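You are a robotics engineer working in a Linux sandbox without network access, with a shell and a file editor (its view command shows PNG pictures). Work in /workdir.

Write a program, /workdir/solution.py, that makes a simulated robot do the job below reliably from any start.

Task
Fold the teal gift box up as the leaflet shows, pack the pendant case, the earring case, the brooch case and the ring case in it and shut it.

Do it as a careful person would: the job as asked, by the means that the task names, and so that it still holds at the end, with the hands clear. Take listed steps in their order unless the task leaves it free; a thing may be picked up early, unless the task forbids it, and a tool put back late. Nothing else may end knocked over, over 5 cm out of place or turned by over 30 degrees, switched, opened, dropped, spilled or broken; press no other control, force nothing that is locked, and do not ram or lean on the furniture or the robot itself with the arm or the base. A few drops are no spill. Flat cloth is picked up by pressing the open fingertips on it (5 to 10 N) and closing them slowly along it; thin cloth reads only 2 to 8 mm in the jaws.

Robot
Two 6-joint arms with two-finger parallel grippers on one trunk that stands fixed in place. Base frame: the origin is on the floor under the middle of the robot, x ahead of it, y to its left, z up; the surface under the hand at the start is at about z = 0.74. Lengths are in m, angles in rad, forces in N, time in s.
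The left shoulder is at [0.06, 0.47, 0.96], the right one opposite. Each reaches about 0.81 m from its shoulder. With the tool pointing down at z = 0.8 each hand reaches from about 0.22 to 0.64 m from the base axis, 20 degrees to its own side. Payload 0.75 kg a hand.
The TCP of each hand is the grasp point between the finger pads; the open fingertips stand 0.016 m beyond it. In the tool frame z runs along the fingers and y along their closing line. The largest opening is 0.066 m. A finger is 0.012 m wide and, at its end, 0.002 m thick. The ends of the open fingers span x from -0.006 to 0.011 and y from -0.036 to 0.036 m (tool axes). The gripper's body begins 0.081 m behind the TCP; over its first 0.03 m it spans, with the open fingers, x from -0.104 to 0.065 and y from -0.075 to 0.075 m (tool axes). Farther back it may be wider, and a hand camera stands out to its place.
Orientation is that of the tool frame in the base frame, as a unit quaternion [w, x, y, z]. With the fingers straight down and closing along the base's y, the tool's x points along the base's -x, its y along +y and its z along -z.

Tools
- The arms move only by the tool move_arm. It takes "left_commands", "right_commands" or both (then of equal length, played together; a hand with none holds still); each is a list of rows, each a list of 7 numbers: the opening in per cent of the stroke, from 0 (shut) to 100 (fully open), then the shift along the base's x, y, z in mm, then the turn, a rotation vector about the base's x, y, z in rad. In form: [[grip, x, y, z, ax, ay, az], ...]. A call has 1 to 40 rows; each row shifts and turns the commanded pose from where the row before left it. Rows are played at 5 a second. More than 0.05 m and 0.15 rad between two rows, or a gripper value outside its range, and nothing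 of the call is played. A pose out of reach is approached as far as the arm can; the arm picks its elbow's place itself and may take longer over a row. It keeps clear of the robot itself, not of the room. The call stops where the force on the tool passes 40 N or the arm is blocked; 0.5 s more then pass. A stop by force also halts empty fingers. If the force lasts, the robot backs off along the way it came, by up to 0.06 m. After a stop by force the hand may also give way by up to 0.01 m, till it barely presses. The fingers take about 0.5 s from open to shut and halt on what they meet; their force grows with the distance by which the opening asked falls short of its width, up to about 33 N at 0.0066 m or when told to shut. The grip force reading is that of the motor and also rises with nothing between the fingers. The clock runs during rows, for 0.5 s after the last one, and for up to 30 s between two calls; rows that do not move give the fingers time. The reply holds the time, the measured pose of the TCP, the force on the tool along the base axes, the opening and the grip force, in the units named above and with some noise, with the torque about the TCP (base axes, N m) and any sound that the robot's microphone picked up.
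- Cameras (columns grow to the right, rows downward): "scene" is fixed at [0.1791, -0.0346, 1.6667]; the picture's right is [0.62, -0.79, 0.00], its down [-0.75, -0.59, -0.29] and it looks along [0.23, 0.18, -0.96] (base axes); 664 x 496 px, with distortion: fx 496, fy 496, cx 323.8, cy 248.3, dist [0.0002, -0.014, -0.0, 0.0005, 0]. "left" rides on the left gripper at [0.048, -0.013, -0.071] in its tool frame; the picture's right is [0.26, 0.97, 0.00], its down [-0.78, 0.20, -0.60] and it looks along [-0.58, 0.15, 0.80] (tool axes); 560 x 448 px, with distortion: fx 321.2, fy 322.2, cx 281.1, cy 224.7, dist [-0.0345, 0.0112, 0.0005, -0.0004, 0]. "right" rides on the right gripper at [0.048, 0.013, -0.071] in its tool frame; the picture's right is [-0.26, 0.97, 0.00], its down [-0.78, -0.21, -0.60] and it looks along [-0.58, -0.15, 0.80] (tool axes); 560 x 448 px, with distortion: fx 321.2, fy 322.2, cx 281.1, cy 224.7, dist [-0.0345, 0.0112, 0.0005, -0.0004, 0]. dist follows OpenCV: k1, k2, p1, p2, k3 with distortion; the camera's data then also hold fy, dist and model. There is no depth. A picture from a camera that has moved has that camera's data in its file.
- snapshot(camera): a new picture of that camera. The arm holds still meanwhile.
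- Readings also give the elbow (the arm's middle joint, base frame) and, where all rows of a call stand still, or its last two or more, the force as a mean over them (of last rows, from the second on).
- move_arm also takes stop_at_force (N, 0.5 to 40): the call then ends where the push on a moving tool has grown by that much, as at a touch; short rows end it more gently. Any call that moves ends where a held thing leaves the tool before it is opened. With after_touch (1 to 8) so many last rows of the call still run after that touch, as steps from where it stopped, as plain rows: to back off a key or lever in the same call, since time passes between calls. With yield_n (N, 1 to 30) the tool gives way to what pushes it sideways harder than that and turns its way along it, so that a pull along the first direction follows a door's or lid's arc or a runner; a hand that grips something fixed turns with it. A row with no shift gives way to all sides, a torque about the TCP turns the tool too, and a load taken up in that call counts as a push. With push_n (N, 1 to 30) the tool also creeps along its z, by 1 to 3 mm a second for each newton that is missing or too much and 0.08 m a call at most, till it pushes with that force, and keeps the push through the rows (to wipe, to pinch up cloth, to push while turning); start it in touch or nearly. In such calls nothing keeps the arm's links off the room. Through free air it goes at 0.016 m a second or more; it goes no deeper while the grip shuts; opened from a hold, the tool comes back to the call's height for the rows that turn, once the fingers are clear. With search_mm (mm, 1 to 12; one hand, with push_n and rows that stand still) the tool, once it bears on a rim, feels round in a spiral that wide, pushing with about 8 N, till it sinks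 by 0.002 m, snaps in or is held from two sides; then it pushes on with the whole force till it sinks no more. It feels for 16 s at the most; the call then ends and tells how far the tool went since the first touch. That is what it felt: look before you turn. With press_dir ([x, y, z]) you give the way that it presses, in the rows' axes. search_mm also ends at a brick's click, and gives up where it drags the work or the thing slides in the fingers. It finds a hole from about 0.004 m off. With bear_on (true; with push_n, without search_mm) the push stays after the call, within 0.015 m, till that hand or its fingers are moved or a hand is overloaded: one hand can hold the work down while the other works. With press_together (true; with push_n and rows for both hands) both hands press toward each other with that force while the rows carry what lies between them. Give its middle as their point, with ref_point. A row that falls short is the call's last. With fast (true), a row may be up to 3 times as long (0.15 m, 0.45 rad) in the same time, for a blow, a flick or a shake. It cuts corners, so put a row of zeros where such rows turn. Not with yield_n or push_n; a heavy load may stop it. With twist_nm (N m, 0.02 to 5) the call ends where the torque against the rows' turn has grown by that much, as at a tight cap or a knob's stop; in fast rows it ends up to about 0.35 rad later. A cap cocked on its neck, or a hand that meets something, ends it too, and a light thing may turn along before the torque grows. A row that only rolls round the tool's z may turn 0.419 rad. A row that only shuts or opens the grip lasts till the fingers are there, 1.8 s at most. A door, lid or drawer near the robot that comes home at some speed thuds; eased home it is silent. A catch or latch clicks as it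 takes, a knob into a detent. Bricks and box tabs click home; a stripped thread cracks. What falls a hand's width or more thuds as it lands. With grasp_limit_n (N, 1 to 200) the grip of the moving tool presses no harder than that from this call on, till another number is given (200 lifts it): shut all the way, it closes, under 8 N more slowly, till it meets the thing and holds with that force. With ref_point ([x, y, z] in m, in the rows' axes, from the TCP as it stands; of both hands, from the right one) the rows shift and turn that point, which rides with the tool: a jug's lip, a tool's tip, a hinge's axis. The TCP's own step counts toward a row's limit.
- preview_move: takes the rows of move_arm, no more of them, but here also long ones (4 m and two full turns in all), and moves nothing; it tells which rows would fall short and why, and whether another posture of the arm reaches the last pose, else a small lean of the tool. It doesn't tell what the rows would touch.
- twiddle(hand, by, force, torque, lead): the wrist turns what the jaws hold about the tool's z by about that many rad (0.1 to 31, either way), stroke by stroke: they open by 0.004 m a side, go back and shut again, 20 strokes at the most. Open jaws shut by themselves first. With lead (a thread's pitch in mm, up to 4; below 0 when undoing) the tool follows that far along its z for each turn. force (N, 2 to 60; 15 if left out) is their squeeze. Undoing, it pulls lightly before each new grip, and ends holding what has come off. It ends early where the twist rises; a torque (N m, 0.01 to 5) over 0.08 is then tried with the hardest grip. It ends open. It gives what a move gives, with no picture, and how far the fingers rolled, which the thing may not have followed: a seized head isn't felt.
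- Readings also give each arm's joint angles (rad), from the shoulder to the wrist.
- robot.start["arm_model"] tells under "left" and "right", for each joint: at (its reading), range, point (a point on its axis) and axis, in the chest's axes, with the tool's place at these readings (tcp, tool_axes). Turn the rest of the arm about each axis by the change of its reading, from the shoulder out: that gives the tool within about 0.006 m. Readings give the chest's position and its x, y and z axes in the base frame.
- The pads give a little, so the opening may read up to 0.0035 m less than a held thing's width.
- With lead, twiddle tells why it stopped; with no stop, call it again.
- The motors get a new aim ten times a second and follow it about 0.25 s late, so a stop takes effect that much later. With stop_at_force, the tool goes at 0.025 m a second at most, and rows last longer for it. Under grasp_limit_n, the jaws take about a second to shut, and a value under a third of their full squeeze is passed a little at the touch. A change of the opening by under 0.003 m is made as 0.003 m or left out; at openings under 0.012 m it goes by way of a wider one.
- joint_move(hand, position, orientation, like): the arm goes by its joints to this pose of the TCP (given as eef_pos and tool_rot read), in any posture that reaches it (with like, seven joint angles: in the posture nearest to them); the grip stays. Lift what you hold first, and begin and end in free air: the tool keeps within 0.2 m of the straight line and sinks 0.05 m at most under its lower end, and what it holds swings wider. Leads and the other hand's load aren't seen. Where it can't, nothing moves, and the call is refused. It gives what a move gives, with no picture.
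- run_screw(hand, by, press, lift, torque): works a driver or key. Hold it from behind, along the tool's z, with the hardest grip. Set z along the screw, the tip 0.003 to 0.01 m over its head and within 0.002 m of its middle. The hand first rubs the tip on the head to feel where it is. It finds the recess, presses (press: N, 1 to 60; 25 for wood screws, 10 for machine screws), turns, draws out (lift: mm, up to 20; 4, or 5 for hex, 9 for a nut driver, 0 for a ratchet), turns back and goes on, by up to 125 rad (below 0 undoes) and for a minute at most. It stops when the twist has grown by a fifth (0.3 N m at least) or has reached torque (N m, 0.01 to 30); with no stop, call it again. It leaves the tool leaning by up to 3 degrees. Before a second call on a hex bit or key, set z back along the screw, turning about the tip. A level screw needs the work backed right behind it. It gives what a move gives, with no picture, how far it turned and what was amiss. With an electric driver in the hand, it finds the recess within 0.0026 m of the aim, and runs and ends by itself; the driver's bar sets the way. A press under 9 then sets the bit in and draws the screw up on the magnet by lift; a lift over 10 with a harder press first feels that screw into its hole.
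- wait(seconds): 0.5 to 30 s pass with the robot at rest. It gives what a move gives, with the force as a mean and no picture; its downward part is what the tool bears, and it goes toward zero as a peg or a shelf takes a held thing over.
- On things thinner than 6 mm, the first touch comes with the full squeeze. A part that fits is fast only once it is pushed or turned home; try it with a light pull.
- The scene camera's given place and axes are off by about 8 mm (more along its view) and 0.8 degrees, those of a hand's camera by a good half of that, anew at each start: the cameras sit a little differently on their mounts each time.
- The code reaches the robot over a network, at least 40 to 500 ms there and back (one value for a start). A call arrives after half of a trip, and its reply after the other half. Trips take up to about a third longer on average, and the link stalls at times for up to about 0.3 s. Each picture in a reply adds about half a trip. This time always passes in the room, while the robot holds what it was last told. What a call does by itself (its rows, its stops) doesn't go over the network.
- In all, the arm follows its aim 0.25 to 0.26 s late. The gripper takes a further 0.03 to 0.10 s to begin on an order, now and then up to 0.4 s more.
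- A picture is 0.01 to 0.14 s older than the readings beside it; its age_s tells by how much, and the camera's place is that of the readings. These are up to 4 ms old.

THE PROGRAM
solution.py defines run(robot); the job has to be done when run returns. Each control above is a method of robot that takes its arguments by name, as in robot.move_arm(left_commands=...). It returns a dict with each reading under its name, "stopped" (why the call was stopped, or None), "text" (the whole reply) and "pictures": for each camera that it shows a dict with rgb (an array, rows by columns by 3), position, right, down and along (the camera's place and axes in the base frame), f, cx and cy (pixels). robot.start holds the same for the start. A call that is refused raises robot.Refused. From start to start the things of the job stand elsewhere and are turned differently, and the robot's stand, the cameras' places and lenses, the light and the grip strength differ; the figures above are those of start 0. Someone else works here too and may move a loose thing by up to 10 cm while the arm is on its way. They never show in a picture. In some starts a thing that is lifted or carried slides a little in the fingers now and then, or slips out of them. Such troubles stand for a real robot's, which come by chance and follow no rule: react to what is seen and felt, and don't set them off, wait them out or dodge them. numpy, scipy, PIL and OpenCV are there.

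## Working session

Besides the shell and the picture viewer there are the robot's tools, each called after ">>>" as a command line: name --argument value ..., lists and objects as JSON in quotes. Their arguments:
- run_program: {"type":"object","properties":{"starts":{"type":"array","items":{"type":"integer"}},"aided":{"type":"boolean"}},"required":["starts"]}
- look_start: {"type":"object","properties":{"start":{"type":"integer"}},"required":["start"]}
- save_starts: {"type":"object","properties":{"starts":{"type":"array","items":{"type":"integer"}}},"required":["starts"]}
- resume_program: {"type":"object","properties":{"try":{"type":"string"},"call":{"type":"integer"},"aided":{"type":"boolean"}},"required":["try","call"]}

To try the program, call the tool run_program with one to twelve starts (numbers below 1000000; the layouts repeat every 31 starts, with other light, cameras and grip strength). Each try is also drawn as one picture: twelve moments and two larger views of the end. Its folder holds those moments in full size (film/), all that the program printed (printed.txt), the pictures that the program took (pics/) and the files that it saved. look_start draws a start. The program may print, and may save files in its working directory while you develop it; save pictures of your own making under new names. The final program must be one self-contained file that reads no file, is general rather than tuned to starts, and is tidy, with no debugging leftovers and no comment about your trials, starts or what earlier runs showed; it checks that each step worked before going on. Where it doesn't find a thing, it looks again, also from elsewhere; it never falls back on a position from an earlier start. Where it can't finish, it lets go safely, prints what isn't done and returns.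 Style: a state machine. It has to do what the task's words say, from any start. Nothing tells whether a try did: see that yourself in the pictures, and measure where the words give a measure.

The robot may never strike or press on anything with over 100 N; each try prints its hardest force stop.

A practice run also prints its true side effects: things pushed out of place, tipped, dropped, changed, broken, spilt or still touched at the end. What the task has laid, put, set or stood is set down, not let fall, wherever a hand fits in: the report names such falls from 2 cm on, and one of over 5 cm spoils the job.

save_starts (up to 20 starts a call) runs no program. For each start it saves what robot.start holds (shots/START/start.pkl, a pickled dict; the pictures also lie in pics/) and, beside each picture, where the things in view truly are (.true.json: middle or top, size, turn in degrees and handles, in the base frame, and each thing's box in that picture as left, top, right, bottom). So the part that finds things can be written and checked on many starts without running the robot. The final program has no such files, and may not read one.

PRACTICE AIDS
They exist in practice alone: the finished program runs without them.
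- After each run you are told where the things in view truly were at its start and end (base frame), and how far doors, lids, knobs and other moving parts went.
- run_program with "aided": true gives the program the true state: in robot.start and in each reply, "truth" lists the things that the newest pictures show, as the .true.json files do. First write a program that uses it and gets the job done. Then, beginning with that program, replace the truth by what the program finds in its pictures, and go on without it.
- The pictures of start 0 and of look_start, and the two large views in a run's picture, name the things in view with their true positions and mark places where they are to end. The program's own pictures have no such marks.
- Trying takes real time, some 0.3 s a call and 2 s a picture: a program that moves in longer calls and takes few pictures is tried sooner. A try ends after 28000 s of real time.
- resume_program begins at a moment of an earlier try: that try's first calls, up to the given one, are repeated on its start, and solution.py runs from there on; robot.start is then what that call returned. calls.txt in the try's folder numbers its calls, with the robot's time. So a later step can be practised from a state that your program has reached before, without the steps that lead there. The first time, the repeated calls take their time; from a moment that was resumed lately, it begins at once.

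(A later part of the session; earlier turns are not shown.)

```bash
cd /workdir; cat src/a_geom.py; cat po.py; cat PO
```

```text
import re
from collections import Counter, namedtuple
from functools import partial
from itertools import combinations, product

import cv2
import numpy as np
from scipy.ndimage import binary_dilation, map_coordinates
from scipy.spatial import ConvexHull, cKDTree
from scipy.spatial.distance import cdist
from scipy.spatial.transform import Rotation

MM = 0.001
DEG = np.pi / 180
TABLE_Z = 0.74
EX, EY, EZ = np.eye(3)
DOWN = np.diag([-1.0, 1.0, -1.0])          # fingers straight down, closing along y


# ---------------------------------------------------------------- rigid frames

def unit(v):
    v = np.asarray(v, float)
    return v / np.linalg.norm(v, axis=-1, keepdims=True)


def radial(angle):
    return np.array([np.cos(angle), np.sin(angle), 0.0])


def turn(rotvec):
    return cv2.Rodrigues(np.asarray(rotvec, float))[0]


def rotvec_of(rot):
    return Rotation.from_matrix(rot).as_rotvec()


def frame(rot=None, pos=(0, 0, 0)):
    out = np.eye(4)
    if rot is not None:
        out[:3, :3] = rot
    out[:3, 3] = pos
    return out


def inverse(pose):
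    return frame(pose[:3, :3].T, -pose[:3, :3].T @ pose[:3, 3])


def carry(pose, points):
    return np.asarray(points, float) @ pose[:3, :3].T + pose[:3, 3]


def placed(place):
    """The frame of a thing on the table at (x, y, yaw), or of each of many."""
    place = np.asarray(place, float)
    out = np.zeros(place.shape[:-1] + (4, 4)) + frame(pos=(0, 0, TABLE_Z))
    out[..., :2, 3] = place[..., :2]
    out[..., 0, 0] = out[..., 1, 1] = np.cos(place[..., 2])
    out[..., 1, 0], out[..., 0, 1] = np.sin(place[..., 2]), -np.sin(place[..., 2])
    return out


def place_of(pose):
    return np.array([*pose[:2, 3], np.arctan2(pose[1, 0], pose[0, 0])])


def spread_over(frames, points):
    """Points of one frame, for each of many places of that frame."""
    return points @ np.swapaxes(frames[:, :3, :3], 1, 2) + frames[:, None, :3, 3]


def swing(point, rotvec):
    """The motion that turns about an axis through a point."""
    rot = turn(rotvec)
    return frame(rot, point - rot @ point)


def shifted(pose, shift):
    return frame(pose[:3, :3], pose[:3, 3] + shift)


def between(a, b, share):
    rot = turn(share * rotvec_of(b[:3, :3] @ a[:3, :3].T)) @ a[:3, :3]
    return frame(rot, a[:3, 3] + share * (b[:3, 3] - a[:3, 3]))


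def gap(a, b):
    """Distance and angle from one pose to another."""
    return np.linalg.norm(b[:3, 3] - a[:3, 3]), np.linalg.norm(rotvec_of(b[:3, :3] @ a[:3, :3].T))


def wrap(angle):
    return (angle + np.pi) % (2 * np.pi) - np.pi


# ---------------------------------------------------------------- the arms

class Chain:
    """Kinematics of one arm, with the small errors that set it apart from its readings.

    The errors are: six joint offsets, a shift of the shoulder, two link lengths and two sags.
    """

    ERRORS = np.array([0.03] * 6 + [0.003] * 3 + [0.001] * 2 + [0.0005] * 2)
    UPPER = np.array([0.05955, 0.0, 0.3])
    FORE, HAND, REACH = 0.3, 0.1998, 0.597
    EASY = np.array([-3.054, -1.815, 0.4, -3.054, 0.15, -3.054])
    HIGH = np.array([3.054, 1.221, 3.106, 3.054, 2.199, 3.054])

    def __init__(self, side):
        self.sign = -1 if side == "left" else 1
        self.shoulder = np.array([0.06, -0.47 * self.sign, 0.96])

    def links(self, q, errors=None):
        """The tool's pose, the joints' axes and a point on each of them."""
        shoulder, upper, fore, s = self.shoulder, self.UPPER, self.FORE, self.sign
        if errors is not None:
            q = q + errors[:6]
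            q[1:3] += errors[11:13] * self.weight_torques(q)
            shoulder, upper, fore = shoulder + errors[6:9], upper + errors[9] * EZ, fore + errors[10]
        waist = turn(s * q[0] * EZ)
        elbow = shoulder + waist @ turn(q[1] * EY) @ upper
        arm = waist @ turn((q[1] + q[2]) * EY)
        wrist = elbow + fore * arm[:, 2]
        rolled = arm @ turn(s * q[3] * EZ)
        tool = rolled @ turn(q[4] * EY) @ turn(s * q[5] * EZ)
        axes = np.array([s * EZ, waist[:, 1], waist[:, 1], s * arm[:, 2], rolled[:, 1], s * tool[:, 2]])
        points = np.array([shoulder, shoulder, elbow, wrist, wrist, wrist])
        return frame(tool, wrist + self.HAND * tool[:, 2]), axes, points

    def pose(self, q, errors=None):
        return self.links(q, errors)[0]

    def weight_torques(self, q):
        """Roughly what the arm's own weight puts on shoulder and elbow, in N m."""
        upper = 0.05955 * np.cos(q[1]) + 0.3 * np.sin(q[1])
        slope = q[1] + q[2]
        hand = np.sin(slope) * np.cos(q[4]) + np.cos(slope) * np.sin(q[4]) * np.cos(q[3])
        elbow = 3.6 * np.sin(slope) + 0.58 * hand
        return np.array([21.2 * upper + elbow, elbow])

    def joints(self, pose, errors=None):
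        """The joint readings at which the tool has this pose (or each of many); NaN where it is out of reach."""
        q, aim = self._solve(pose), pose
        for _ in range(3 if errors is not None else 0):
            if np.isfinite(q).all():
                aim = aim @ inverse(self.pose(q, errors)) @ pose
                q = self._solve(aim)
        return q

    def _solve(self, pose):
        x, y, z = np.moveaxis(pose[..., :3, 3] - self.HAND * pose[..., :3, 2] - self.shoulder, -1, 0)
        upper, crank = np.linalg.norm(self.UPPER), np.arctan2(self.UPPER[0], self.UPPER[2])
        cos_bend = (x * x + y * y + z * z - upper ** 2 - self.FORE ** 2) / (2 * upper * self.FORE)
        bend, heading = np.arccos(np.where(abs(cos_bend) <= 1, cos_bend, np.nan)), np.arctan2(y, x)
        lean = np.arctan2(np.hypot(x, y), z) - np.arctan2(self.FORE * np.sin(bend), upper + self.FORE * cos_bend)
        cos, sin = (f(np.stack([heading, lean + bend]))[..., None] for f in (np.cos, np.sin))
        out = cos[0] * pose[..., 0, :3] + sin[0] * pose[..., 1, :3]
        across = cos[0] * pose[..., 1, :3] - sin[0] * pose[..., 0, :3]
        under, along = cos[1] * out - sin[1] * pose[..., 2, :3], sin[1] * out + cos[1] * pose[..., 2, :3]
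        s = self.sign
        return np.stack([s * heading, lean - crank, bend + crank, s * np.arctan2(across[..., 2], under[..., 2]),
                         np.arccos(np.clip(along[..., 2], -1, 1)), s * np.arctan2(along[..., 1], -along[..., 0])], -1)

    def room(self, q):
        """How far a posture (or each of many) is from the joint limits, a stretched elbow and a straight wrist."""
        return np.nan_to_num(np.minimum(q - self.EASY, self.HIGH - q).min(axis=-1), nan=-1.0)


STROKE = 0.066
TIP = np.array([4.0, 0.0, 16.0]) * MM      # the middle of the shut fingertips in the tool frame


def finger_hull(side, opening):
    """Corners of one finger in the tool frame; side is +1 or -1 along the closing line."""
    rings = [(16, -1, 9, 0, 2), (-36, -22, 21, 5, 23), (-58, -29, 32, 7, 26), (-75, -22, 24, 7, 26)]
    return np.array([(x * MM, side * (opening / 2 + y * MM), z * MM)
                     for z, x0, x1, y0, y1 in rings for x in (x0, x1) for y in (y0, y1)])


def block(x0, x1, y0, y1, z0, z1):
    return np.array([(x, y, z) for x in (x0, x1) for y in (y0, y1) for z in (z0, z1)]) * MM


PALM = [block(-35, 32, -76, 76, -110, -74), block(-32, 32, -30, 30, -200, -110),
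        block(-106, -30, -24, 24, -135, -80), block(30, 66, -26, 26, -100, -62)]
PLATFORM = block(-100, 182, -600, 600, 700, 824)


# ---------------------------------------------------------------- the box
# Box frame: origin under the middle of the floor, x to the right side, y to the lid, z up.

CARD = 3.0 * MM


class Panel:
    """A flat piece of the blank: its hinge and its convex parts, as they lie before folding.

    A part is a list of corners in mm, anticlockwise. A third entry marks an edge that is not a cut.
    """

    def __init__(self, parent, pivot, axis, *parts, holes=()):
        self.parent = parent
        self.pivot = np.array([pivot[0] * MM, pivot[1] * MM, CARD / 2])
        self.axis = np.array([axis[0], axis[1], 0.0])
        self.parts, self.holes = parts, holes


def mirrored(part):
    marks = [corner[2:] for corner in part]
    return [(-part[i][0], part[i][1], *marks[i - 1]) for i in reversed(range(len(part)))]


def blank_panels():
    slot = [(29, -62.2), (65.6, -62.2), (65.6, -57.5), (29, -57.5)]
    tab = [(32, -155.8), (63, -155.8), (64.5, -152.9, 1), (30.5, -152.9)]
    panels = {
        "floor": Panel(None, (0, 0), (0, 0), [(-86.4, -66.6, 1), (86.4, -66.6, 1), (86.4, 66.6, 1), (-86.4, 66.6, 1)],
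                       holes=(slot, mirrored(slot))),
        "front": Panel("floor", (0, -66.6), (-1, 0),
                       [(-86.8, -106.7, 1), (86.8, -106.7), (86.8, -66.6, 1), (-86.8, -66.6)]),
        "top": Panel("front", (0, -106.7), (-1, 0),
                     [(-85, -113.5, 1), (85, -113.5), (85, -106.7, 1), (-85, -106.7)]),
        "inner": Panel("top", (0, -113.5), (-1, 0),
                       [(-80.6, -152.9), (80.6, -152.9), (83.7, -113.5, 1), (-83.7, -113.5)], tab, mirrored(tab)),
        "back": Panel("floor", (0, 66.6), (1, 0), [(-86.6, 66.6, 1), (86.6, 66.6), (86.6, 106.8, 1), (-86.6, 106.8)]),
        "lid": Panel("back", (0, 106.8), (1, 0),
                     [(-81.8, 106.8, 1), (81.8, 106.8, 1), (81.8, 230.1, 1), (-81.8, 230.1, 1)]),
        "flap": Panel("lid", (0, 230.1), (1, 0), [(-77.3, 230.1, 1), (77.3, 230.1), (65.9, 261.6), (-65.9, 261.6)]),
    }
    side = [(86.4, -66), (126.5, -66), (126.5, 63.2), (86.4, 63.2, 1)]
    front_ear = [(89.5, -116.6), (114.4, -116.6), (124.5, -96.6), (124.5, -63.2, 1), (89.5, -63.2)]
    back_ear = [(89.5, 63.2, 1), (124.5, 63.2), (124.5, 89.8), (114.6, 109.5), (89.5, 109.5)]
    wing = [(81.8, 111), (88, 112.3), (95, 116.5), (102, 124.5), (108.3, 135), (114, 147), (114, 210.6),
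            (81.8, 223.2, 1)]
    for name, s, copy in (("right", 1, list), ("left", -1, mirrored)):
        panels[name + " side"] = Panel("floor", (s * 86.4, 0), (0, -s), copy(side))
        panels[name + " front ear"] = Panel(name + " side", (0, -63.2), (-1, 0), copy(front_ear))
        panels[name + " back ear"] = Panel(name + " side", (0, 63.2), (1, 0), copy(back_ear))
        panels[name + " wing"] = Panel("lid", (s * 81.8, 179), (0, -s), copy(wing))
    return panels


PANELS = blank_panels()
CREASES = [name for name in PANELS if name != "floor"]
LATCHED = {"front": 89.3, "top": 84, "inner": 96, "left side": 88.8, "right side": 88.8, "left front ear": 89.5,
           "right front ear": 89.5}        # the angles that the tabs hold, in degrees


def panel_frames(floor, angles):
    """For each panel, the motion from the flat blank to where it is now."""
    frames = {"floor": floor}
    for name in CREASES:
        panel = PANELS[name]
        frames[name] = frames[panel.parent] @ swing(panel.pivot, panel.axis * angles.get(name, 0.0))
    return frames


def hinged_on(name):
    """The creases between the floor and this panel."""
    return [] if name == "floor" else hinged_on(PANELS[name].parent) + [name]


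def borne_by(creases):
    """The panels that move with any of these creases."""
    return [name for name in CREASES if set(creases) & set(hinged_on(name))]


def with_top(angles):
    """These angles and that of the wall top, which is too narrow to see and goes with the inner wall's."""
    if "inner" not in angles:
        return angles
    return {**angles, "top": np.interp(angles["inner"] / DEG, (0, 30, 65, 98), (0, 15, 20, 81)) * DEG}


class Solid:
    """A convex slab of the blank as half-spaces, with points along its edges."""

    def __init__(self, panel, part, hole=False):
        self.panel = panel
        self.corners = np.array([corner[:2] for corner in part]) * MM
        ahead = np.roll(self.corners, -1, axis=0) - self.corners
        out = unit(np.c_[ahead[:, 1], -ahead[:, 0], np.zeros(len(part))])
        self.normals = np.r_[[EZ, -EZ], out]
        self.offsets = np.r_[CARD + hole * 1e-4, 0.0, (out[:, :2] * self.corners).sum(axis=1)]
        self.teal = np.array([not hole] * 2 + [len(corner) > 2 for corner in part])
        self.vertices = np.array([(*corner, z) for z in (0, CARD) for corner in self.corners])
        points, tangents = [], []
        for start, step in zip(self.corners, ahead):
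            length = np.linalg.norm(step)
            count = int((length - 3 * MM) / (4 * MM))
            for share in 0.5 + (np.arange(count) - (count - 1) / 2) * 4 * MM / length:
                for z in (CARD,) if hole else (0.0, CARD):
                    points.append((*(start + share * step), z))
                    tangents.append((*(step / length), 0.0))
        self.points, self.tangents = np.reshape(points, (-1, 3)), np.reshape(tangents, (-1, 3))
        spans = zip(self.corners.min(axis=0), self.corners.max(axis=0))
        grid = np.array([(*spot, 0) for spot in product(*(np.arange(low, high, 9 * MM)[1:] for low, high in spans))])
        grid = grid.reshape(-1, 3)
        within = grid[(grid @ self.normals.T <= self.offsets).all(axis=1)]
        self.cloud = np.r_[within, self.points[::4], self.vertices[:len(part)]] + CARD / 2 * EZ


SOLIDS = ([Solid(name, part) for name, panel in PANELS.items() for part in panel.parts]
          + [Solid("floor", part, hole=True) for part in PANELS["floor"].holes])
OUTLINE_ENDS = np.cumsum([len(solid.corners) for solid in SOLIDS])[:-1]


def cast(frames, origin, rays, solids=SOLIDS):
    """For each ray: the depth of the first hit on the blank, and whether that spot is teal."""
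    depth, teal = np.full(len(rays), np.inf), np.zeros(len(rays), bool)
    for solid in solids:
        pose = frames[solid.panel]
        normals = solid.normals @ pose[:3, :3].T
        slope = rays @ normals.T
        reach = (solid.offsets + normals @ (pose[:3, 3] - origin)) / np.where(abs(slope) < 1e-9, 1e-9, slope)
        entry = np.where(slope <= -1e-9, reach, -np.inf)
        first = entry.max(axis=1)
        hit = (first < np.where(slope > -1e-9, reach, np.inf).min(axis=1)) & (first > 0) & (first < depth)
        depth[hit], teal[hit] = first[hit], solid.teal[entry[hit].argmax(axis=1)]
    return depth, teal


# ---------------------------------------------------------------- the cases
# A case's frame: origin under its middle, x along its length.

CASES = {"pendant case": np.array([27, 20]) * MM, "earring case": np.array([23, 18]) * MM,
         "brooch case": np.array([25, 18]) * MM, "ring case": np.array([18, 18]) * MM}       # half sizes
CASE_FOOT, CASE_TOP = 3.5 * MM, 20.5 * MM  # over the table, on the tray as on the floor of the box
INSIDE = np.array([75, 50]) * MM           # half the space that the shut lid's wings and flap leave free
INSIDE_MIDDLE = np.array([0, 1.6]) * MM


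def case_points(name, pose):
    """Points all over the top and the foot of a case that has this frame."""
    shares = np.linspace(-1, 1, 9)
    return carry(pose, [(*(CASES[name] * (x, y)), z) for x, y, z in product(shares, shares, (CASE_FOOT, CASE_TOP))])


def lies_inside(name, pose):
    """Whether a case with this frame in the box frame is within the box's free space."""
    return (abs(case_points(name, pose)[:, :2] - INSIDE_MIDDLE) < INSIDE).all()
# planning only, over layouts, with nominal outcomes
from ck import *
import os
CACHE = {}
def cached(mk):
    if mk.func.__name__ == 'packing': return mk
    ang = mk.args[-1]; key = (mk.func.__name__, mk.args[:-1], tuple(round(a / DEG) for a in ang.values()))
    def f():
        if key not in CACHE: CACHE[key] = mk()
        return CACHE[key]
    return f
def setup(i):
    path = '/tmp/po_%d.pkl' % i
    r = R0(); r.start = lib.start(i); job = Job(r); rig = job.rig; B = rig.belief; room = rig.room
    if not os.path.exists(path):
        pics = [rig.picture(c, r.start) for c in ('left', 'right', 'scene')]
        B.guess('place', find_blank(B, pics), [0.02, 0.02, 0.06]); [B.fit_box(p) for p in pics]
        for p in pics: room.see(B, p)
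        G['_find_case'] and None
        T = {**lib.truth(i)}; cases = {}
        for n in CASES:
            if n in T: cases[n] = np.r_[T[n]['centre'][:2], T[n]['yaw'] * DEG]
        ks = list(cases); assert len(ks) >= 3, (i, ks)
        if len(ks) == 3:
            m = [n for n in CASES if n not in cases][0]; N = list(CASES); j = N.index(m); opp = N[3 - j]
            cases[m] = sum(cases[n] for n in ks if n != opp) - cases[opp]; cases[m][2] = cases[opp][2]
        c = np.mean([p[:2] for p in cases.values()], axis=0); d = cases['earring case'][:2] - cases['pendant case'][:2] + cases['ring case'][:2] - cases['brooch case'][:2]
        loc = carry(inverse(placed([*c, np.arctan2(d[1], d[0])])), room.cells)
        tray = (abs(loc[:, :2]) < 0.08).all(axis=1)
        x, y = room.cells[:, :2].T; ty = T.get('polishing cloth', {}).get('centre', [0.458, -0.37]); 
        room.bare |= (x < ty[0] + 0.17) & (y > ty[1] + 0.13) & (y < ty[1] + 0.8); room.bare &= ~tray
        pickle.dump((B['place'], room.bare, cases), open(path, 'wb'))
    place, room.bare, room.cases = pickle.load(open(path, 'rb')); rig.belief.__init__(); B.guess('place', place, 0.001); room.measure()
    for h in rig.hands.values(): h.chain = B.chains[h.side]
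    return job
AFTER = {'side': 82, 'ear': 86, 'wing': 98, 'flap': 65, 'back': 30}
def apply(job, P):
    B = job.rig.belief; n = P.task.name; c = P.task.creases
    def put(**k):
        for a, v in k.items(): B.guess(a, v * DEG, 0.01)
    if n.startswith('lift'): put(**{c[0]: 20}) if c[0] != 'inner' else put(front=8, top=8, inner=14)
    elif n == 'fold the front up': put(front=38, top=10, inner=14)
    elif n.startswith('crease'): put(front=35, top=14, inner=37)
    elif 'inner wall down' in n: B.lock_front()
    elif n.startswith('pack'): B.packed[n[9:]] = P.stroke.make.args[0]
    elif n.startswith('shut'): put(back=87, lid=94, flap=86)
    else:
        put(**{c[0]: AFTER[kind_of(c[0])]})
        if 'side' in c[0]: put(**{c[0].replace('side', 'front ear'): -8, c[0].replace('side', 'back ear'): -8})
def abbr(n):
    w = n.split(); s = ' '.join(w[2:]).replace(' up', '').replace(' in', '') if w[0] != 'pack' else w[2][:1]
    return {'lift': '^', 'fold': '', 'crease': 'crimp', 'raise': '', 'pack': '+', 'shut': 'shut'}[w[0]] + {'the': ''}.get(s, SHORT.get(s, 'roll' if 'down' in s else 'bk' if 'back' in s else '' if w[0] in ('crease', 'shut') else s))
def play(i, stop=None, verbose=False):
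    job = setup(i); G['JOB'][:] = [job]; rig = job.rig; G['locate'] = lambda *a: None; out = []; hauls = 0; t = time.time(); worst = 1
    for _ in range(60):
        steps = [cached(m) for m in job.open_steps()]
        if not steps: break
        if stop and stop in steps[0]().name: return job
        try: P, way = G['_plan_any'](rig, steps, job.content() if hasattr(job, 'content') else (0.05 if job.hauls == 0 else -1))
        except Trouble as e: out.append('FAIL ' + str(e)[23:]); break
        if way:
            job.hauls += 1; hauls += 1; out.append('>(%.0f,%.0f,%.0f)' % tuple(way[-1] * (100, 100, 1 / DEG))); rig.belief.guess('place', way[-1], 0.001); continue
        job.hauls = 0; worst = min(worst, P.score)
        if verbose or not P.task.name.startswith(('lift', 'pack')) or P.score < 0.05: out.append('%s%s%.0f' % (abbr(P.task.name), {'left': '<', 'right': '|'}[P.side], 100 * P.score))
        if verbose: print(P.task.name, P.side, round(P.score, 2), [round(float(a), 3) for a in P.stroke.make.args if isinstance(a, (int, float))], [(h.make.func.__name__, np.round(carry(h.poses[-1], TIP) * 1000).astype(int).tolist(), [round(float(a) / DEG) for a in h.make.args if isinstance(a, (int, float))]) for h in P.holds])
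        apply(job, P)
    job.out = out
    print(i, 'h%d' % hauls, 'min %.0f' % (100 * worst), '%.0fs' % (time.time() - t), ' '.join(out if os.environ.get('V') else out[-2:] if 'FAIL' in out[-1] else []), flush=True)
    return job
if __name__ == '__main__':
    for i in sys.argv[1:]: play(int(i))
#!/bin/bash
cd /workdir; export OMP_NUM_THREADS=1 OPENBLAS_NUM_THREADS=1
python3 po.py $(seq 0 2 30) > po0.txt 2>&1 & python3 po.py $(seq 1 2 30) > po1.txt 2>&1; wait; sort -n po0.txt po1.txt
```

```bash
cd /workdir; cat src/c_motion.py; cat dev.py; cat t31.py | head -60
```

```text
# ---------------------------------------------------------------- moving and looking

class Trouble(Exception):
    """Something went wrong that the current step cannot put right."""


def tool_pose(point, along, across, at=TIP):
    """The pose that puts the tool's point `at` here, fingers along one direction and closing along another."""
    z = unit(along)
    y = unit(np.asarray(across, float) - z * (z @ across))
    rot = np.c_[np.cross(y, z), y, z]
    return frame(rot, np.asarray(point, float) - rot @ at)


def lean_and_spin(pose):
    """An orientation as a spin about the vertical from DOWN, and then a lean (a rotation vector)."""
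    axis = np.cross(-EZ, pose[:3, 2])
    lean = axis / max(np.linalg.norm(axis), 1e-9) * np.arccos(np.clip(-pose[2, 2], -1, 1))
    spun = turn(-lean) @ pose[:3, :3] @ DOWN
    return lean, np.arctan2(spun[1, 0], spun[0, 0])


NO_PUSH = np.zeros(3)
Key = namedtuple("Key", "pose opening push angles", defaults=(NO_PUSH, None))


class Hand:
    """One arm: its readings, and the lead its command needs to overcome the joints' sag and friction."""

    PLAY = np.array([2.5, 10.0, 7.0, 3.0, 5.0, 4.0]) * 1e-3
    STIFFNESS = np.array([175.0, 320.0, 480.0, 80.0, 200.0, 50.0])

    def __init__(self, side, chain):
        self.side, self.chain = side, chain
        self.q = self.goal = self.command = self.force = None
        self.width = self.opening = STROKE
        self.heading, self.push = np.zeros(6), NO_PUSH
        self.trims = np.zeros((2, 6))

    def read(self, reply):
        w, x, y, z = reply[self.side + "_tool_rot"]
        q = self.chain.joints(frame(Rotation.from_quat([x, y, z, w]).as_matrix(), reply[self.side + "_eef_pos"]))
        rounded = np.delete(reply[self.side + "_joint angles"], 2)
        self.q = q if abs(q - rounded).max() < 0.01 else rounded
        self.width, self.force = reply[self.side + "_gripper_width"], np.array(reply[self.side + "_ft_force"])

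    def lead(self):
        tool, axes, points = self.chain.links(self.goal)
        torques = np.cross(axes, carry(tool, TIP) - points) @ self.push
        weight = self.chain.weight_torques(self.goal)[0]
        sag = np.array([0, -3e-3 - 2.8e-3 * weight, -5.5e-3, 0, 0, 0])
        heading = self.heading.copy()
        heading[1] = min(1, heading[1] + max(0, -self.push[2] / 6))      # bearing down, the shoulder never eases off
        trim = self.trims[0] + (heading + 1) / 2 * (self.trims[1] - self.trims[0])
        friction = self.PLAY + (0, 1.3e-3 * weight, 0, 0, 0, 0)
        return sag + heading * friction + trim + torques / self.STIFFNESS

    def row(self, goal, opening, push=NO_PUSH):
        """The row of move_arm that takes the joints to this goal, the fingertips pushing with this force."""
        self.heading = np.clip(self.heading + (goal - self.goal) / 0.002, -1, 1)
        self.goal, self.opening, self.push, before = goal, opening, push, self.command
        self.command = self.chain.pose(goal + self.lead())
        return np.r_[np.clip(100 * opening / STROKE, 0, 100), (self.command - before)[:3, 3] / MM,
                     rotvec_of(self.command[:3, :3] @ before[:3, :3].T)]

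    def learn(self):
        """After a free move: put the miss of each joint down to its friction, and head for the goal."""
        miss = self.goal - self.q
        for way, trim in zip((-1, 1), self.trims):
            trim += np.where(self.heading * way > 0.9, np.clip(miss, -0.012, 0.012), 0)
        self.trims = np.clip(self.trims, -0.025, 0.025)
        self.heading = np.where(abs(miss) > 0.0008, np.sign(miss), self.heading)


class Rig:
    """Both arms and the cameras. Poses here are true ones, as far as the belief knows the arms' errors."""

    ROW_SHIFT, ROW_TURN = 0.025, 0.095

    def __init__(self, robot):
        self.robot, self.belief, self.room = robot, Belief(), Room()
        self.hands = {side: Hand(side, chain) for side, chain in self.belief.chains.items()}
        self.sounds, self.holder = "", None    # what was heard, and which hand bears on the box
        self.read(robot.start)

    def read(self, reply):
        self.sounds += str(reply.get("heard") or "")
        for hand in self.hands.values():
            hand.read(reply)

    def pose(self, side):
        return self.belief.tool(side, self.hands[side].q)

    def aim(self, side):
        return self.belief.tool(side, self.hands[side].goal)

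    def solve(self, side, pose):
        return self.hands[side].chain.joints(pose, self.belief[side])

    def anchor(self, side):
        """Make the arm's command known, by sending it to where it is."""
        hand = self.hands[side]
        hand.goal, hand.heading, hand.push = hand.q, np.zeros(6), NO_PUSH
        hand.command = hand.chain.pose(hand.goal + hand.lead())
        x, y, z, w = Rotation.from_matrix(hand.command[:3, :3]).as_quat().tolist()
        self.read(self.robot.joint_move(hand=side, position=hand.command[:3, 3].tolist(), orientation=[w, x, y, z],
                                        like=np.insert(hand.q, 2, 0).tolist()))

    def play(self, tracks, **options):
        """Play lists of (joints, opening, push), one entry a row. Returns why it was stopped, if it was."""
        tracks = {side: track for side, track in tracks.items() if track}
        length = max(map(len, tracks.values()), default=0)
        if not length:
            return None
        rows = np.reshape([[self.hands[side].row(*track[min(i, len(track) - 1)]) for side, track in tracks.items()]
                           for i in range(length)], (length, len(tracks), 7))
        shifts, turns = (np.linalg.norm(part, axis=2).max(axis=1) for part in (rows[..., 1:4], rows[..., 4:]))
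        parts = np.maximum(shifts // 48, turns // 0.145).astype(int) + 1
        rows[..., 1:] /= parts[:, None, None]
        rows = np.repeat(rows, parts, axis=0)
        for first in range(0, len(rows), 40):
            reply = self.robot.move_arm(**{side + "_commands": rows[first:first + 40, i].tolist()
                                           for i, side in enumerate(tracks)}, **options)
            self.read(reply)
            if reply["stopped"] or "out of reach" in reply["text"]:
                for side in tracks:
                    self.anchor(side)
                left = re.search(r"row (\d+) \((\w+) hand\): the held thing left", reply["stopped"] or "")
                if left and left[2] in tracks and tracks[left[2]][-1][1] > 0:        # open fingers only brushed it
                    done = np.searchsorted(np.cumsum(parts), first + int(left[1]), side="right")
                    return self.play({side: track[min(done, len(track) - 1):] for side, track in tracks.items()}, **options)
                return reply["stopped"] or "out of reach"
        return None

    def track(self, side, waypoints, speed=0.12, start=None):
        """Rows along straight lines through poses or keys."""
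        hand, step, rows = self.hands[side], min(0.2 * speed, self.ROW_SHIFT), []
        last = start or Key(self.aim(side), hand.opening, hand.push)
        for waypoint in waypoints:
            key = waypoint if isinstance(waypoint, Key) else Key(waypoint, last.opening)
            distance, angle = gap(last.pose, key.pose)
            count = int(np.ceil(max(distance / step, angle / min(8 * step, self.ROW_TURN), key.opening != last.opening,
                                    np.linalg.norm(key.push - last.push) / 3) - 1e-3))
            for share in np.arange(1, count + 1) / max(count, 1):
                q = self.solve(side, between(last.pose, key.pose, share))
                if hand.chain.room(q) < -0.1:
                    raise Trouble(f"the {side} hand cannot reach {key.pose[:3, 3].round(3)}")
                rows.append((q, last.opening + share * (key.opening - last.opening),
                             last.push + share * (key.push - last.push)))
            last = key
        return rows

    def move_both(self, waypoints, speed):
        """Take each hand through its waypoints, so that they start and arrive together."""
        tracks = {side: self.track(side, points, speed) for side, points in waypoints.items()}
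        length = max(1, *map(len, tracks.values()))
        for side, track in tracks.items():
            hand = self.hands[side]
            rows = np.array([np.r_[row] for row in [(hand.goal, hand.opening, hand.push)] + track])
            at = np.linspace(0, len(track), length + 1)[1:]
            rows = np.array([np.interp(at, np.arange(len(rows)), column) for column in rows.T]).T
            tracks[side] = [(row[:6], row[6], row[7:]) for row in rows]
        return self.play(tracks)

    def move(self, side, *waypoints, speed=0.12, **options):
        return self.play({side: self.track(side, waypoints, speed)}, **options)

    def glide(self, side, start, end):
        """Joints along a straight line between two poses, the hand spinning the way that its wrist allows."""
        (lean_a, spin_a), (lean_b, spin_b) = lean_and_spin(start), lean_and_spin(end)
        for spin in sorted(wrap(spin_b - spin_a) + np.array([0, -2, 2]) * np.pi, key=abs):
            angle = np.hypot(spin, np.linalg.norm(lean_b - lean_a))
            count = int(max(gap(start, end)[0] / self.ROW_SHIFT, angle / self.ROW_TURN)) + 1
            path = [self.solve(side, frame(turn(lean_a + share * (lean_b - lean_a)) @ turn((spin_a + share * spin) * EZ)
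                                           @ DOWN, start[:3, 3] + share * (end - start)[:3, 3]))
                    for share in np.linspace(0, 1, count + 1)]
            if min(map(self.hands[side].chain.room, path)) > -0.1 and abs(np.diff(path, axis=0)).max() < 0.6:
                return path[1:]
        return None

    def within_reach(self, side, pose):
        """The pose, drawn toward the shoulder if the arm would be stretched for it."""
        chain = self.hands[side].chain
        out = pose[:3, 3] - chain.HAND * pose[:3, 2] - chain.shoulder
        share = np.sqrt(max(chain.REACH ** 2 - out[2] ** 2, 0.01)) / np.hypot(*out[:2])
        return shifted(pose, min(share - 1, 0) * out * (1, 1, 0))

    def back_off(self, side, distance, opening=None):
        """Take any push off the fingers and draw them back along their own line."""
        pose, opening = self.aim(side), self.hands[side].opening if opening is None else opening
        self.move(side, Key(pose, opening), self.within_reach(side, shifted(pose, -distance * pose[:3, 2])))

    def crossing(self, side, start, end, margin):
        """Two poses over these, so high that the hand passes over all that lies between them."""
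        way = np.linspace(start[:3, 3], end[:3, 3], 20)
        card = carry(self.belief.box(), card_points(self.belief.angles()))
        top = max(card[cdist(card[:, :2], way[:, :2]).min(axis=1) < 0.1, 2].max(initial=0),
                  TABLE_Z + max(0.042, self.room.at(self.room.heights, way).max()))
        droop = max(pose[2, 3] - hand_corners(pose, STROKE)[:, 2].min() for pose in (start, end))
        return [self.within_reach(side, shifted(pose, max(0, top + droop + margin - pose[2, 3]) * EZ))
                for pose in (start, end)]

    def route(self, side, pose, opening=None, margin=0.025):
        """Rows that rise, cross over, keeping away from the other hand, and come down to a pose."""
        hand, other = self.hands[side], self.hands[OTHER[side]]
        opening = hand.opening if opening is None else opening
        start, end = self.crossing(side, self.aim(side), pose, margin)
        middle, balls = between(start, end, 0.5), hand_balls(self.aim(other.side), other.opening)
        away = unit((hand_balls(middle, 0)[:, :3] - balls[:, :3]).mean(axis=0) * (1, 1, 0)) + 0.4 * EZ
        easy = hand.chain.pose(np.array([hand.goal[0], 0.2, 1.5, 0, np.pi - 1.7, 0]))
        ways = [[]] + [[self.within_reach(side, shifted(p, out * away)) for p in (start, end)] for out in (0.05, 0.1)]
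        found = []
        for stops in ways + [[easy]]:
            legs = [self.glide(side, a, b) for a, b in zip([start] + stops, stops + [end])]
            if None not in legs:
                path = sum(legs, [])
                found.append((min(balls_apart(hand_balls(self.belief.tool(side, q), opening), balls) for q in path), path))
                if found[-1][0] > 0.005:
                    break
        if not found:
            raise Trouble(f"the {side} hand finds no way to {pose[:3, 3].round(3)}")
        return (self.track(side, [start]) + [(q, opening) for q in max(found, key=lambda way: way[0])[1]]
                + self.track(side, [pose], start=Key(end, opening)))

    def travel(self, side, pose, opening=None, **way):
        stopped = self.play({side: self.route(side, pose, opening, **way)})
        if stopped:
            raise Trouble(f"the {side} arm was stopped on its way: {stopped}")

    def settle(self, side, tolerance=0.7 * MM, tries=3):
        """In free air: correct what friction has left between the tool and its aim."""
        hand = self.hands[side]
        for _ in range(tries):
            if gap(self.pose(side), self.aim(side))[0] < tolerance or np.linalg.norm(hand.force) > 12:
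                break
            hand.learn()
            self.play({side: [(hand.goal, hand.opening)]})

    def bear(self, side, force):
        """Of a hand that pushes down: push harder until the force reads as much."""
        hand = self.hands[side]
        for _ in range(2):
            if hand.force[2] < force - 3:
                self.move(side, Key(self.aim(side), hand.opening, hand.push - min(force - hand.force[2], 8) * EZ))

    def grip(self, side, opening, **options):
        """Move the fingers alone. Returns the width they come to."""
        hand = self.hands[side]
        self.play({side: [(hand.goal, opening, hand.push)]}, **options)
        return hand.width

    def wait(self, seconds):
        self.read(self.robot.wait(seconds=seconds))

    def picture(self, camera, reply=None):
        reply = reply or self.robot.snapshot(camera=camera)
        return Picture(camera, reply["pictures"][camera], {side: hand.q for side, hand in self.hands.items()},
                       {side: hand.width for side, hand in self.hands.items()})


# ======================================================= dev harness
import pickle, os, time, traceback
np.set_printoptions(precision=1, suppress=True, linewidth=220)
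RESUME = None; THEN = None; STOP = None; SPLIT = (); PICS = True
def say(*a):
    open('log.txt', 'a').write(' '.join(str(x) for x in a) + '\n')
SHORT = {'left side': 'Ls', 'right side': 'Rs', 'left front ear': 'LF', 'right front ear': 'RF', 'left back ear': 'LB', 'right back ear': 'RB',
         'front': 'fr', 'top': 'top', 'inner': 'in', 'back': 'bk', 'lid': 'lid', 'left wing': 'Lw', 'right wing': 'Rw', 'flap': 'flap'}
THEIRS = {'front': 'front wall', 'top': 'wall top', 'inner': 'inner wall', 'back': 'back wall', 'flap': 'lid flap', 'left wing': 'left lid wing', 'right wing': 'right lid wing'}
class Recorder:
    def __init__(s, robot):
        s.r = robot; s.start = robot.start; s.Refused = robot.Refused; s.n = 0; s.calls = []; s.truth = {}; s.fresh = set(); s.note(robot.start); s.last = robot.start
    def note(s, r):
        if r.get('truth'):
            t = r['truth']; t = t['things'] if isinstance(t, dict) else t
            s.fresh = {x['name'] for x in t}
            for x in t: s.truth[x['name']] = x
    def __getattr__(s, name):
        f = getattr(s.r, name)
        def call(**kw):
            s.n += 1
            r = f(**kw); s.note(r)
            if 'clock' in r: s.last = r
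            ex = [l for l in r['text'].split('\n') if not l.startswith(('stops so far', 'clock', 'left_', 'right_', 'chest', 'left joints', 'right joints'))]
            if name != 'snapshot' and (r.get('stopped') or ex): say('   !', s.n, name, (r.get('stopped') or '')[:70] or ex)
            s.calls.append((s.n, name, kw, {k: v for k, v in r.items() if k not in ('pictures', 'text')}))
            return r
        return call
JOB = []
def tang(k):
    R = JOB[0].rig.robot; n = 'teal gift box ' + THEIRS.get(k, k); t = R.truth.get(n)
    return '%.0f%s' % (t['now'], '' if n in R.fresh else '?') if t else '-'
def focus():
    P = JOB[0].plan
    if not P or not P.task.creases: return []
    c = P.task.creases
    return ['front', 'top', 'inner', 'left side', 'right side', 'left front ear', 'right front ear'] if 'inner' in c else ['back', 'lid', 'flap', 'left wing', 'right wing'] if 'lid' in c else c
def tstate():
    R = JOB[0].rig.robot; b = R.truth.get('teal gift box')
    return ('T %.0f %.0f %.0f y%.0f t%s ' % (*np.array(b['centre']) * 1000, b['yaw'], b['tilt']) if b else '') + ' '.join('%s %s' % (SHORT[k], tang(k)) for k in focus()) if b else ''
def st(rig, side, tag=''):
    h = rig.hands[side]; inv = inverse(rig.belief.box())
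    p = carry(inv @ rig.pose(side), TIP) * 1000; a = carry(inv @ rig.aim(side), TIP) * 1000
    say('%3d   %s %s' % (rig.robot.n, tag, side[0]), p.round().astype(int), 'miss', p - a, 'F', (inv[:3, :3] @ h.force).round().astype(int), 'w %.1f' % (h.width * 1000), '|', tstate())
def overlay(B, p, name):
    im = np.ascontiguousarray(p.rgb[..., ::-1].clip(0, 255).astype(np.uint8))
    px, ac, _ = B.box_edges(p, B.hidden(p, B.camera(p), 7))
    if len(px):
        off, ok = p.falling_edges(p.teal, px, ac, np.full(len(px), 2.5), 4)
        for u, o, k in zip(px, off, ok): cv2.circle(im, tuple(np.round(u * 16).astype(int)), 14, (0, 255, 255) if k and abs(o) < 1.3 else (0, 0, 255), -1, shift=4)
    cv2.imwrite(name + '.jpg', im)
SCANS = []
_scan = Belief.scan
def scan(self, p, c):
    r = _scan(self, p, c); SCANS.append(' '.join('%s %.0f(%.0f)' % (SHORT[k], a / DEG, 100 * l) for k, (a, l) in r.items())); return r
Belief.scan = scan
_take_in = take_in
def take_in(B, p, creases=(), **k):
    SCANS.clear(); r = _take_in(B, p, creases, **k); R = JOB[0].rig.robot
    if PICS: overlay(B, p, 'o%03d' % R.n)
    off = [(SHORT[k], round(B.angle(k) / DEG), tang(k)) for k in SHORT if tang(k) != '-' and tang(k)[-1] != '?' and abs(float(tang(k)) - B.angle(k) / DEG) > 6]
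    say('%3d  look' % R.n, p.camera[0], 'ok' if r is not None else 'FAIL', '%d/%d %.2f' % B.quality, 'B %.0f %.0f y%.1f' % tuple(B['place'] * (1000, 1000, 1 / DEG)), ' '.join('%s %.0f' % (SHORT[k], B.angle(k) / DEG) for k in creases), SCANS or '', '|', tstate(), 'OFF %s' % off if off else ''); return r
_find_case = find_case
def find_case(B, p, name, near, reach):
    pl, sc = _find_case(B, p, name, near, reach); R = JOB[0].rig.robot; t = R.truth.get(name)
    say('%3d  case' % R.n, p.camera[0], name[:4], '%.2f' % sc, None if pl is None else pl * (1000, 1000, 1 / DEG), t and (t['centre'], t['yaw'], t['tilt'])); return pl, sc
def splitting(f, tag):
    def g(rig, side, keys, *a, **k):
        keys = list(keys); P = JOB[0].plan; n = 2 if P and any(s in P.task.name for s in SPLIT) else 999
        for i in range(0, len(keys), n):
            try: f(rig, side, keys[i:i + n], *a, **k)
            finally:
                A = keys[i:i + n][-1].angles
                st(rig, side, tag + (' ' + str([round(A[c] / DEG) for c in (ROLL if 'inner' in P.task.creases else P.task.creases)]) if A and P else ''))
    return g
follow = splitting(follow, 'f'); follow_held = splitting(follow_held, 'h')
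_grip = Rig.grip
def grip(rig, side, *a, **k):
    r = _grip(rig, side, *a, **k); st(rig, side, 'grip %s' % k.get('grasp_limit_n', '')); return r
Rig.grip = grip
_bear = Rig.bear
def bear(rig, side, f):
    n = rig.robot.n; _bear(rig, side, f)
    if rig.robot.n > n: st(rig, side, 'bear %s' % f)
Rig.bear = bear
_both = Rig.move_both
def move_both(rig, w, speed):
    r = _both(rig, w, speed); st(rig, list(w)[0], 'both'); return r
Rig.move_both = move_both
_plan_any = plan_any
def plan_any(rig, makers, content):
    t = time.process_time(); P, way = _plan_any(rig, makers, content)
    num = lambda m: [round(float(a), 3) for a in m.args if isinstance(a, (int, float))]
    say('%3d PLAN %.0fs' % (rig.robot.n, time.process_time() - t), P.task.name, P.side, '%.2f' % P.score, num(P.stroke.make), [(np.round(h.poses[0][:3, 3] * 1000).astype(int).tolist(), num(h.make)) for h in P.holds], len(way) or '', way[-1] * (1000, 1000, 1 / DEG) if way else ''); return P, way
def checkpoint(job):
    rig = job.rig; B = rig.belief
    pickle.dump(dict(n=rig.robot.n, mean=B.mean, cov=B.cov, packed=B.packed, hands={s: {k: v for k, v in vars(h).items() if k != 'chain'} for s, h in rig.hands.items()}, truth=rig.robot.truth, bare=np.packbits(rig.room.bare), cases=rig.room.cases, hauls=job.hauls), open('ck_%d.pkl' % rig.robot.n, 'wb'))
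def restore(job, path):
    rig = job.rig; c = pickle.load(open(path, 'rb')); rig.robot.n = c['n']; B = rig.belief; B.mean, B.cov, B.packed = c['mean'], c['cov'], c['packed']
    for s, h in rig.hands.items(): vars(h).update(c['hands'][s])
    rig.robot.truth = {**c['truth'], **rig.robot.truth}; rig.room.bare = np.unpackbits(c['bare'])[:len(rig.room.bare)] > 0; rig.room.cases = c['cases']; rig.room.measure(); job.hauls = c['hauls']; job.calibrated = True
    if B.angle('top') + B.angle('inner') > 160 * DEG: B.lock_front()
class Halt(Exception): pass
class DevJob(Job):
    def find(self):
        if RESUME and not self.calibrated: restore(self, RESUME); return (lambda: THEN(self)) if THEN else self.choose
        return Job.find(self)
    def choose(self):
        checkpoint(self); say('%3d == choose t=%.0f cpu=%.0f wall=%s' % (self.rig.robot.n, self.rig.robot.last.get('clock', 0), time.process_time(), time.strftime('%H:%M:%S'))); return Job.choose(self)
    def perform(self):
        if STOP and STOP(self): raise Halt(self.plan.task.name)
        return Job.perform(self)
    def recover(self):
        say('%3d TROUBLE' % self.rig.robot.n, self.troubles[-1]); return Job.recover(self)
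    def give_up(self):
        say('%3d GIVE UP' % self.rig.robot.n, self.troubles[-1]); return Job.give_up(self)
def run(robot):
    job = DevJob(Recorder(robot)); JOB[:] = [job]
    try: job.run()
    except Halt as e: say('halt before', e)
    except Exception: say(traceback.format_exc()); print(traceback.format_exc()[-600:])
    say('END', job.rig.robot.n, dict((k, v) for k, v in job.tries.items() if v > 1), job.troubles, ' '.join('%s %s' % (v, tang(k)) for k, v in SHORT.items()))
    pickle.dump(job.rig.robot.calls, open('calls.pkl', 'wb'))
from ck import *
ims=[]
for p in ('069_start3/ck_49.pkl','069_start4/ck_168.pkl','069_start5/ck_172.pkl','069_start6/ck_281.pkl'):
    job=load(p); rig=job.rig; P=Places(rig); print(p, rig.belief['place']*(1000,1000,1/DEG), {SHORT[k]:round(v/DEG) for k,v in rig.belief.angles().items() if abs(v)>0.03}, len(P.cells))
    for mk in job.open_steps():
        T=mk(); print('  ',T.name,len(T.strokes),[len(h) for h in T.holds], [max([s.ease(rig,side,P.boxes).max() for s in T.strokes] or [-9]) for side in SIDES])
    ims.append(drawmap(job,P))
cv2.imwrite('m.jpg', np.vstack([np.hstack(ims[:2]),np.hstack(ims[2:])]))
```

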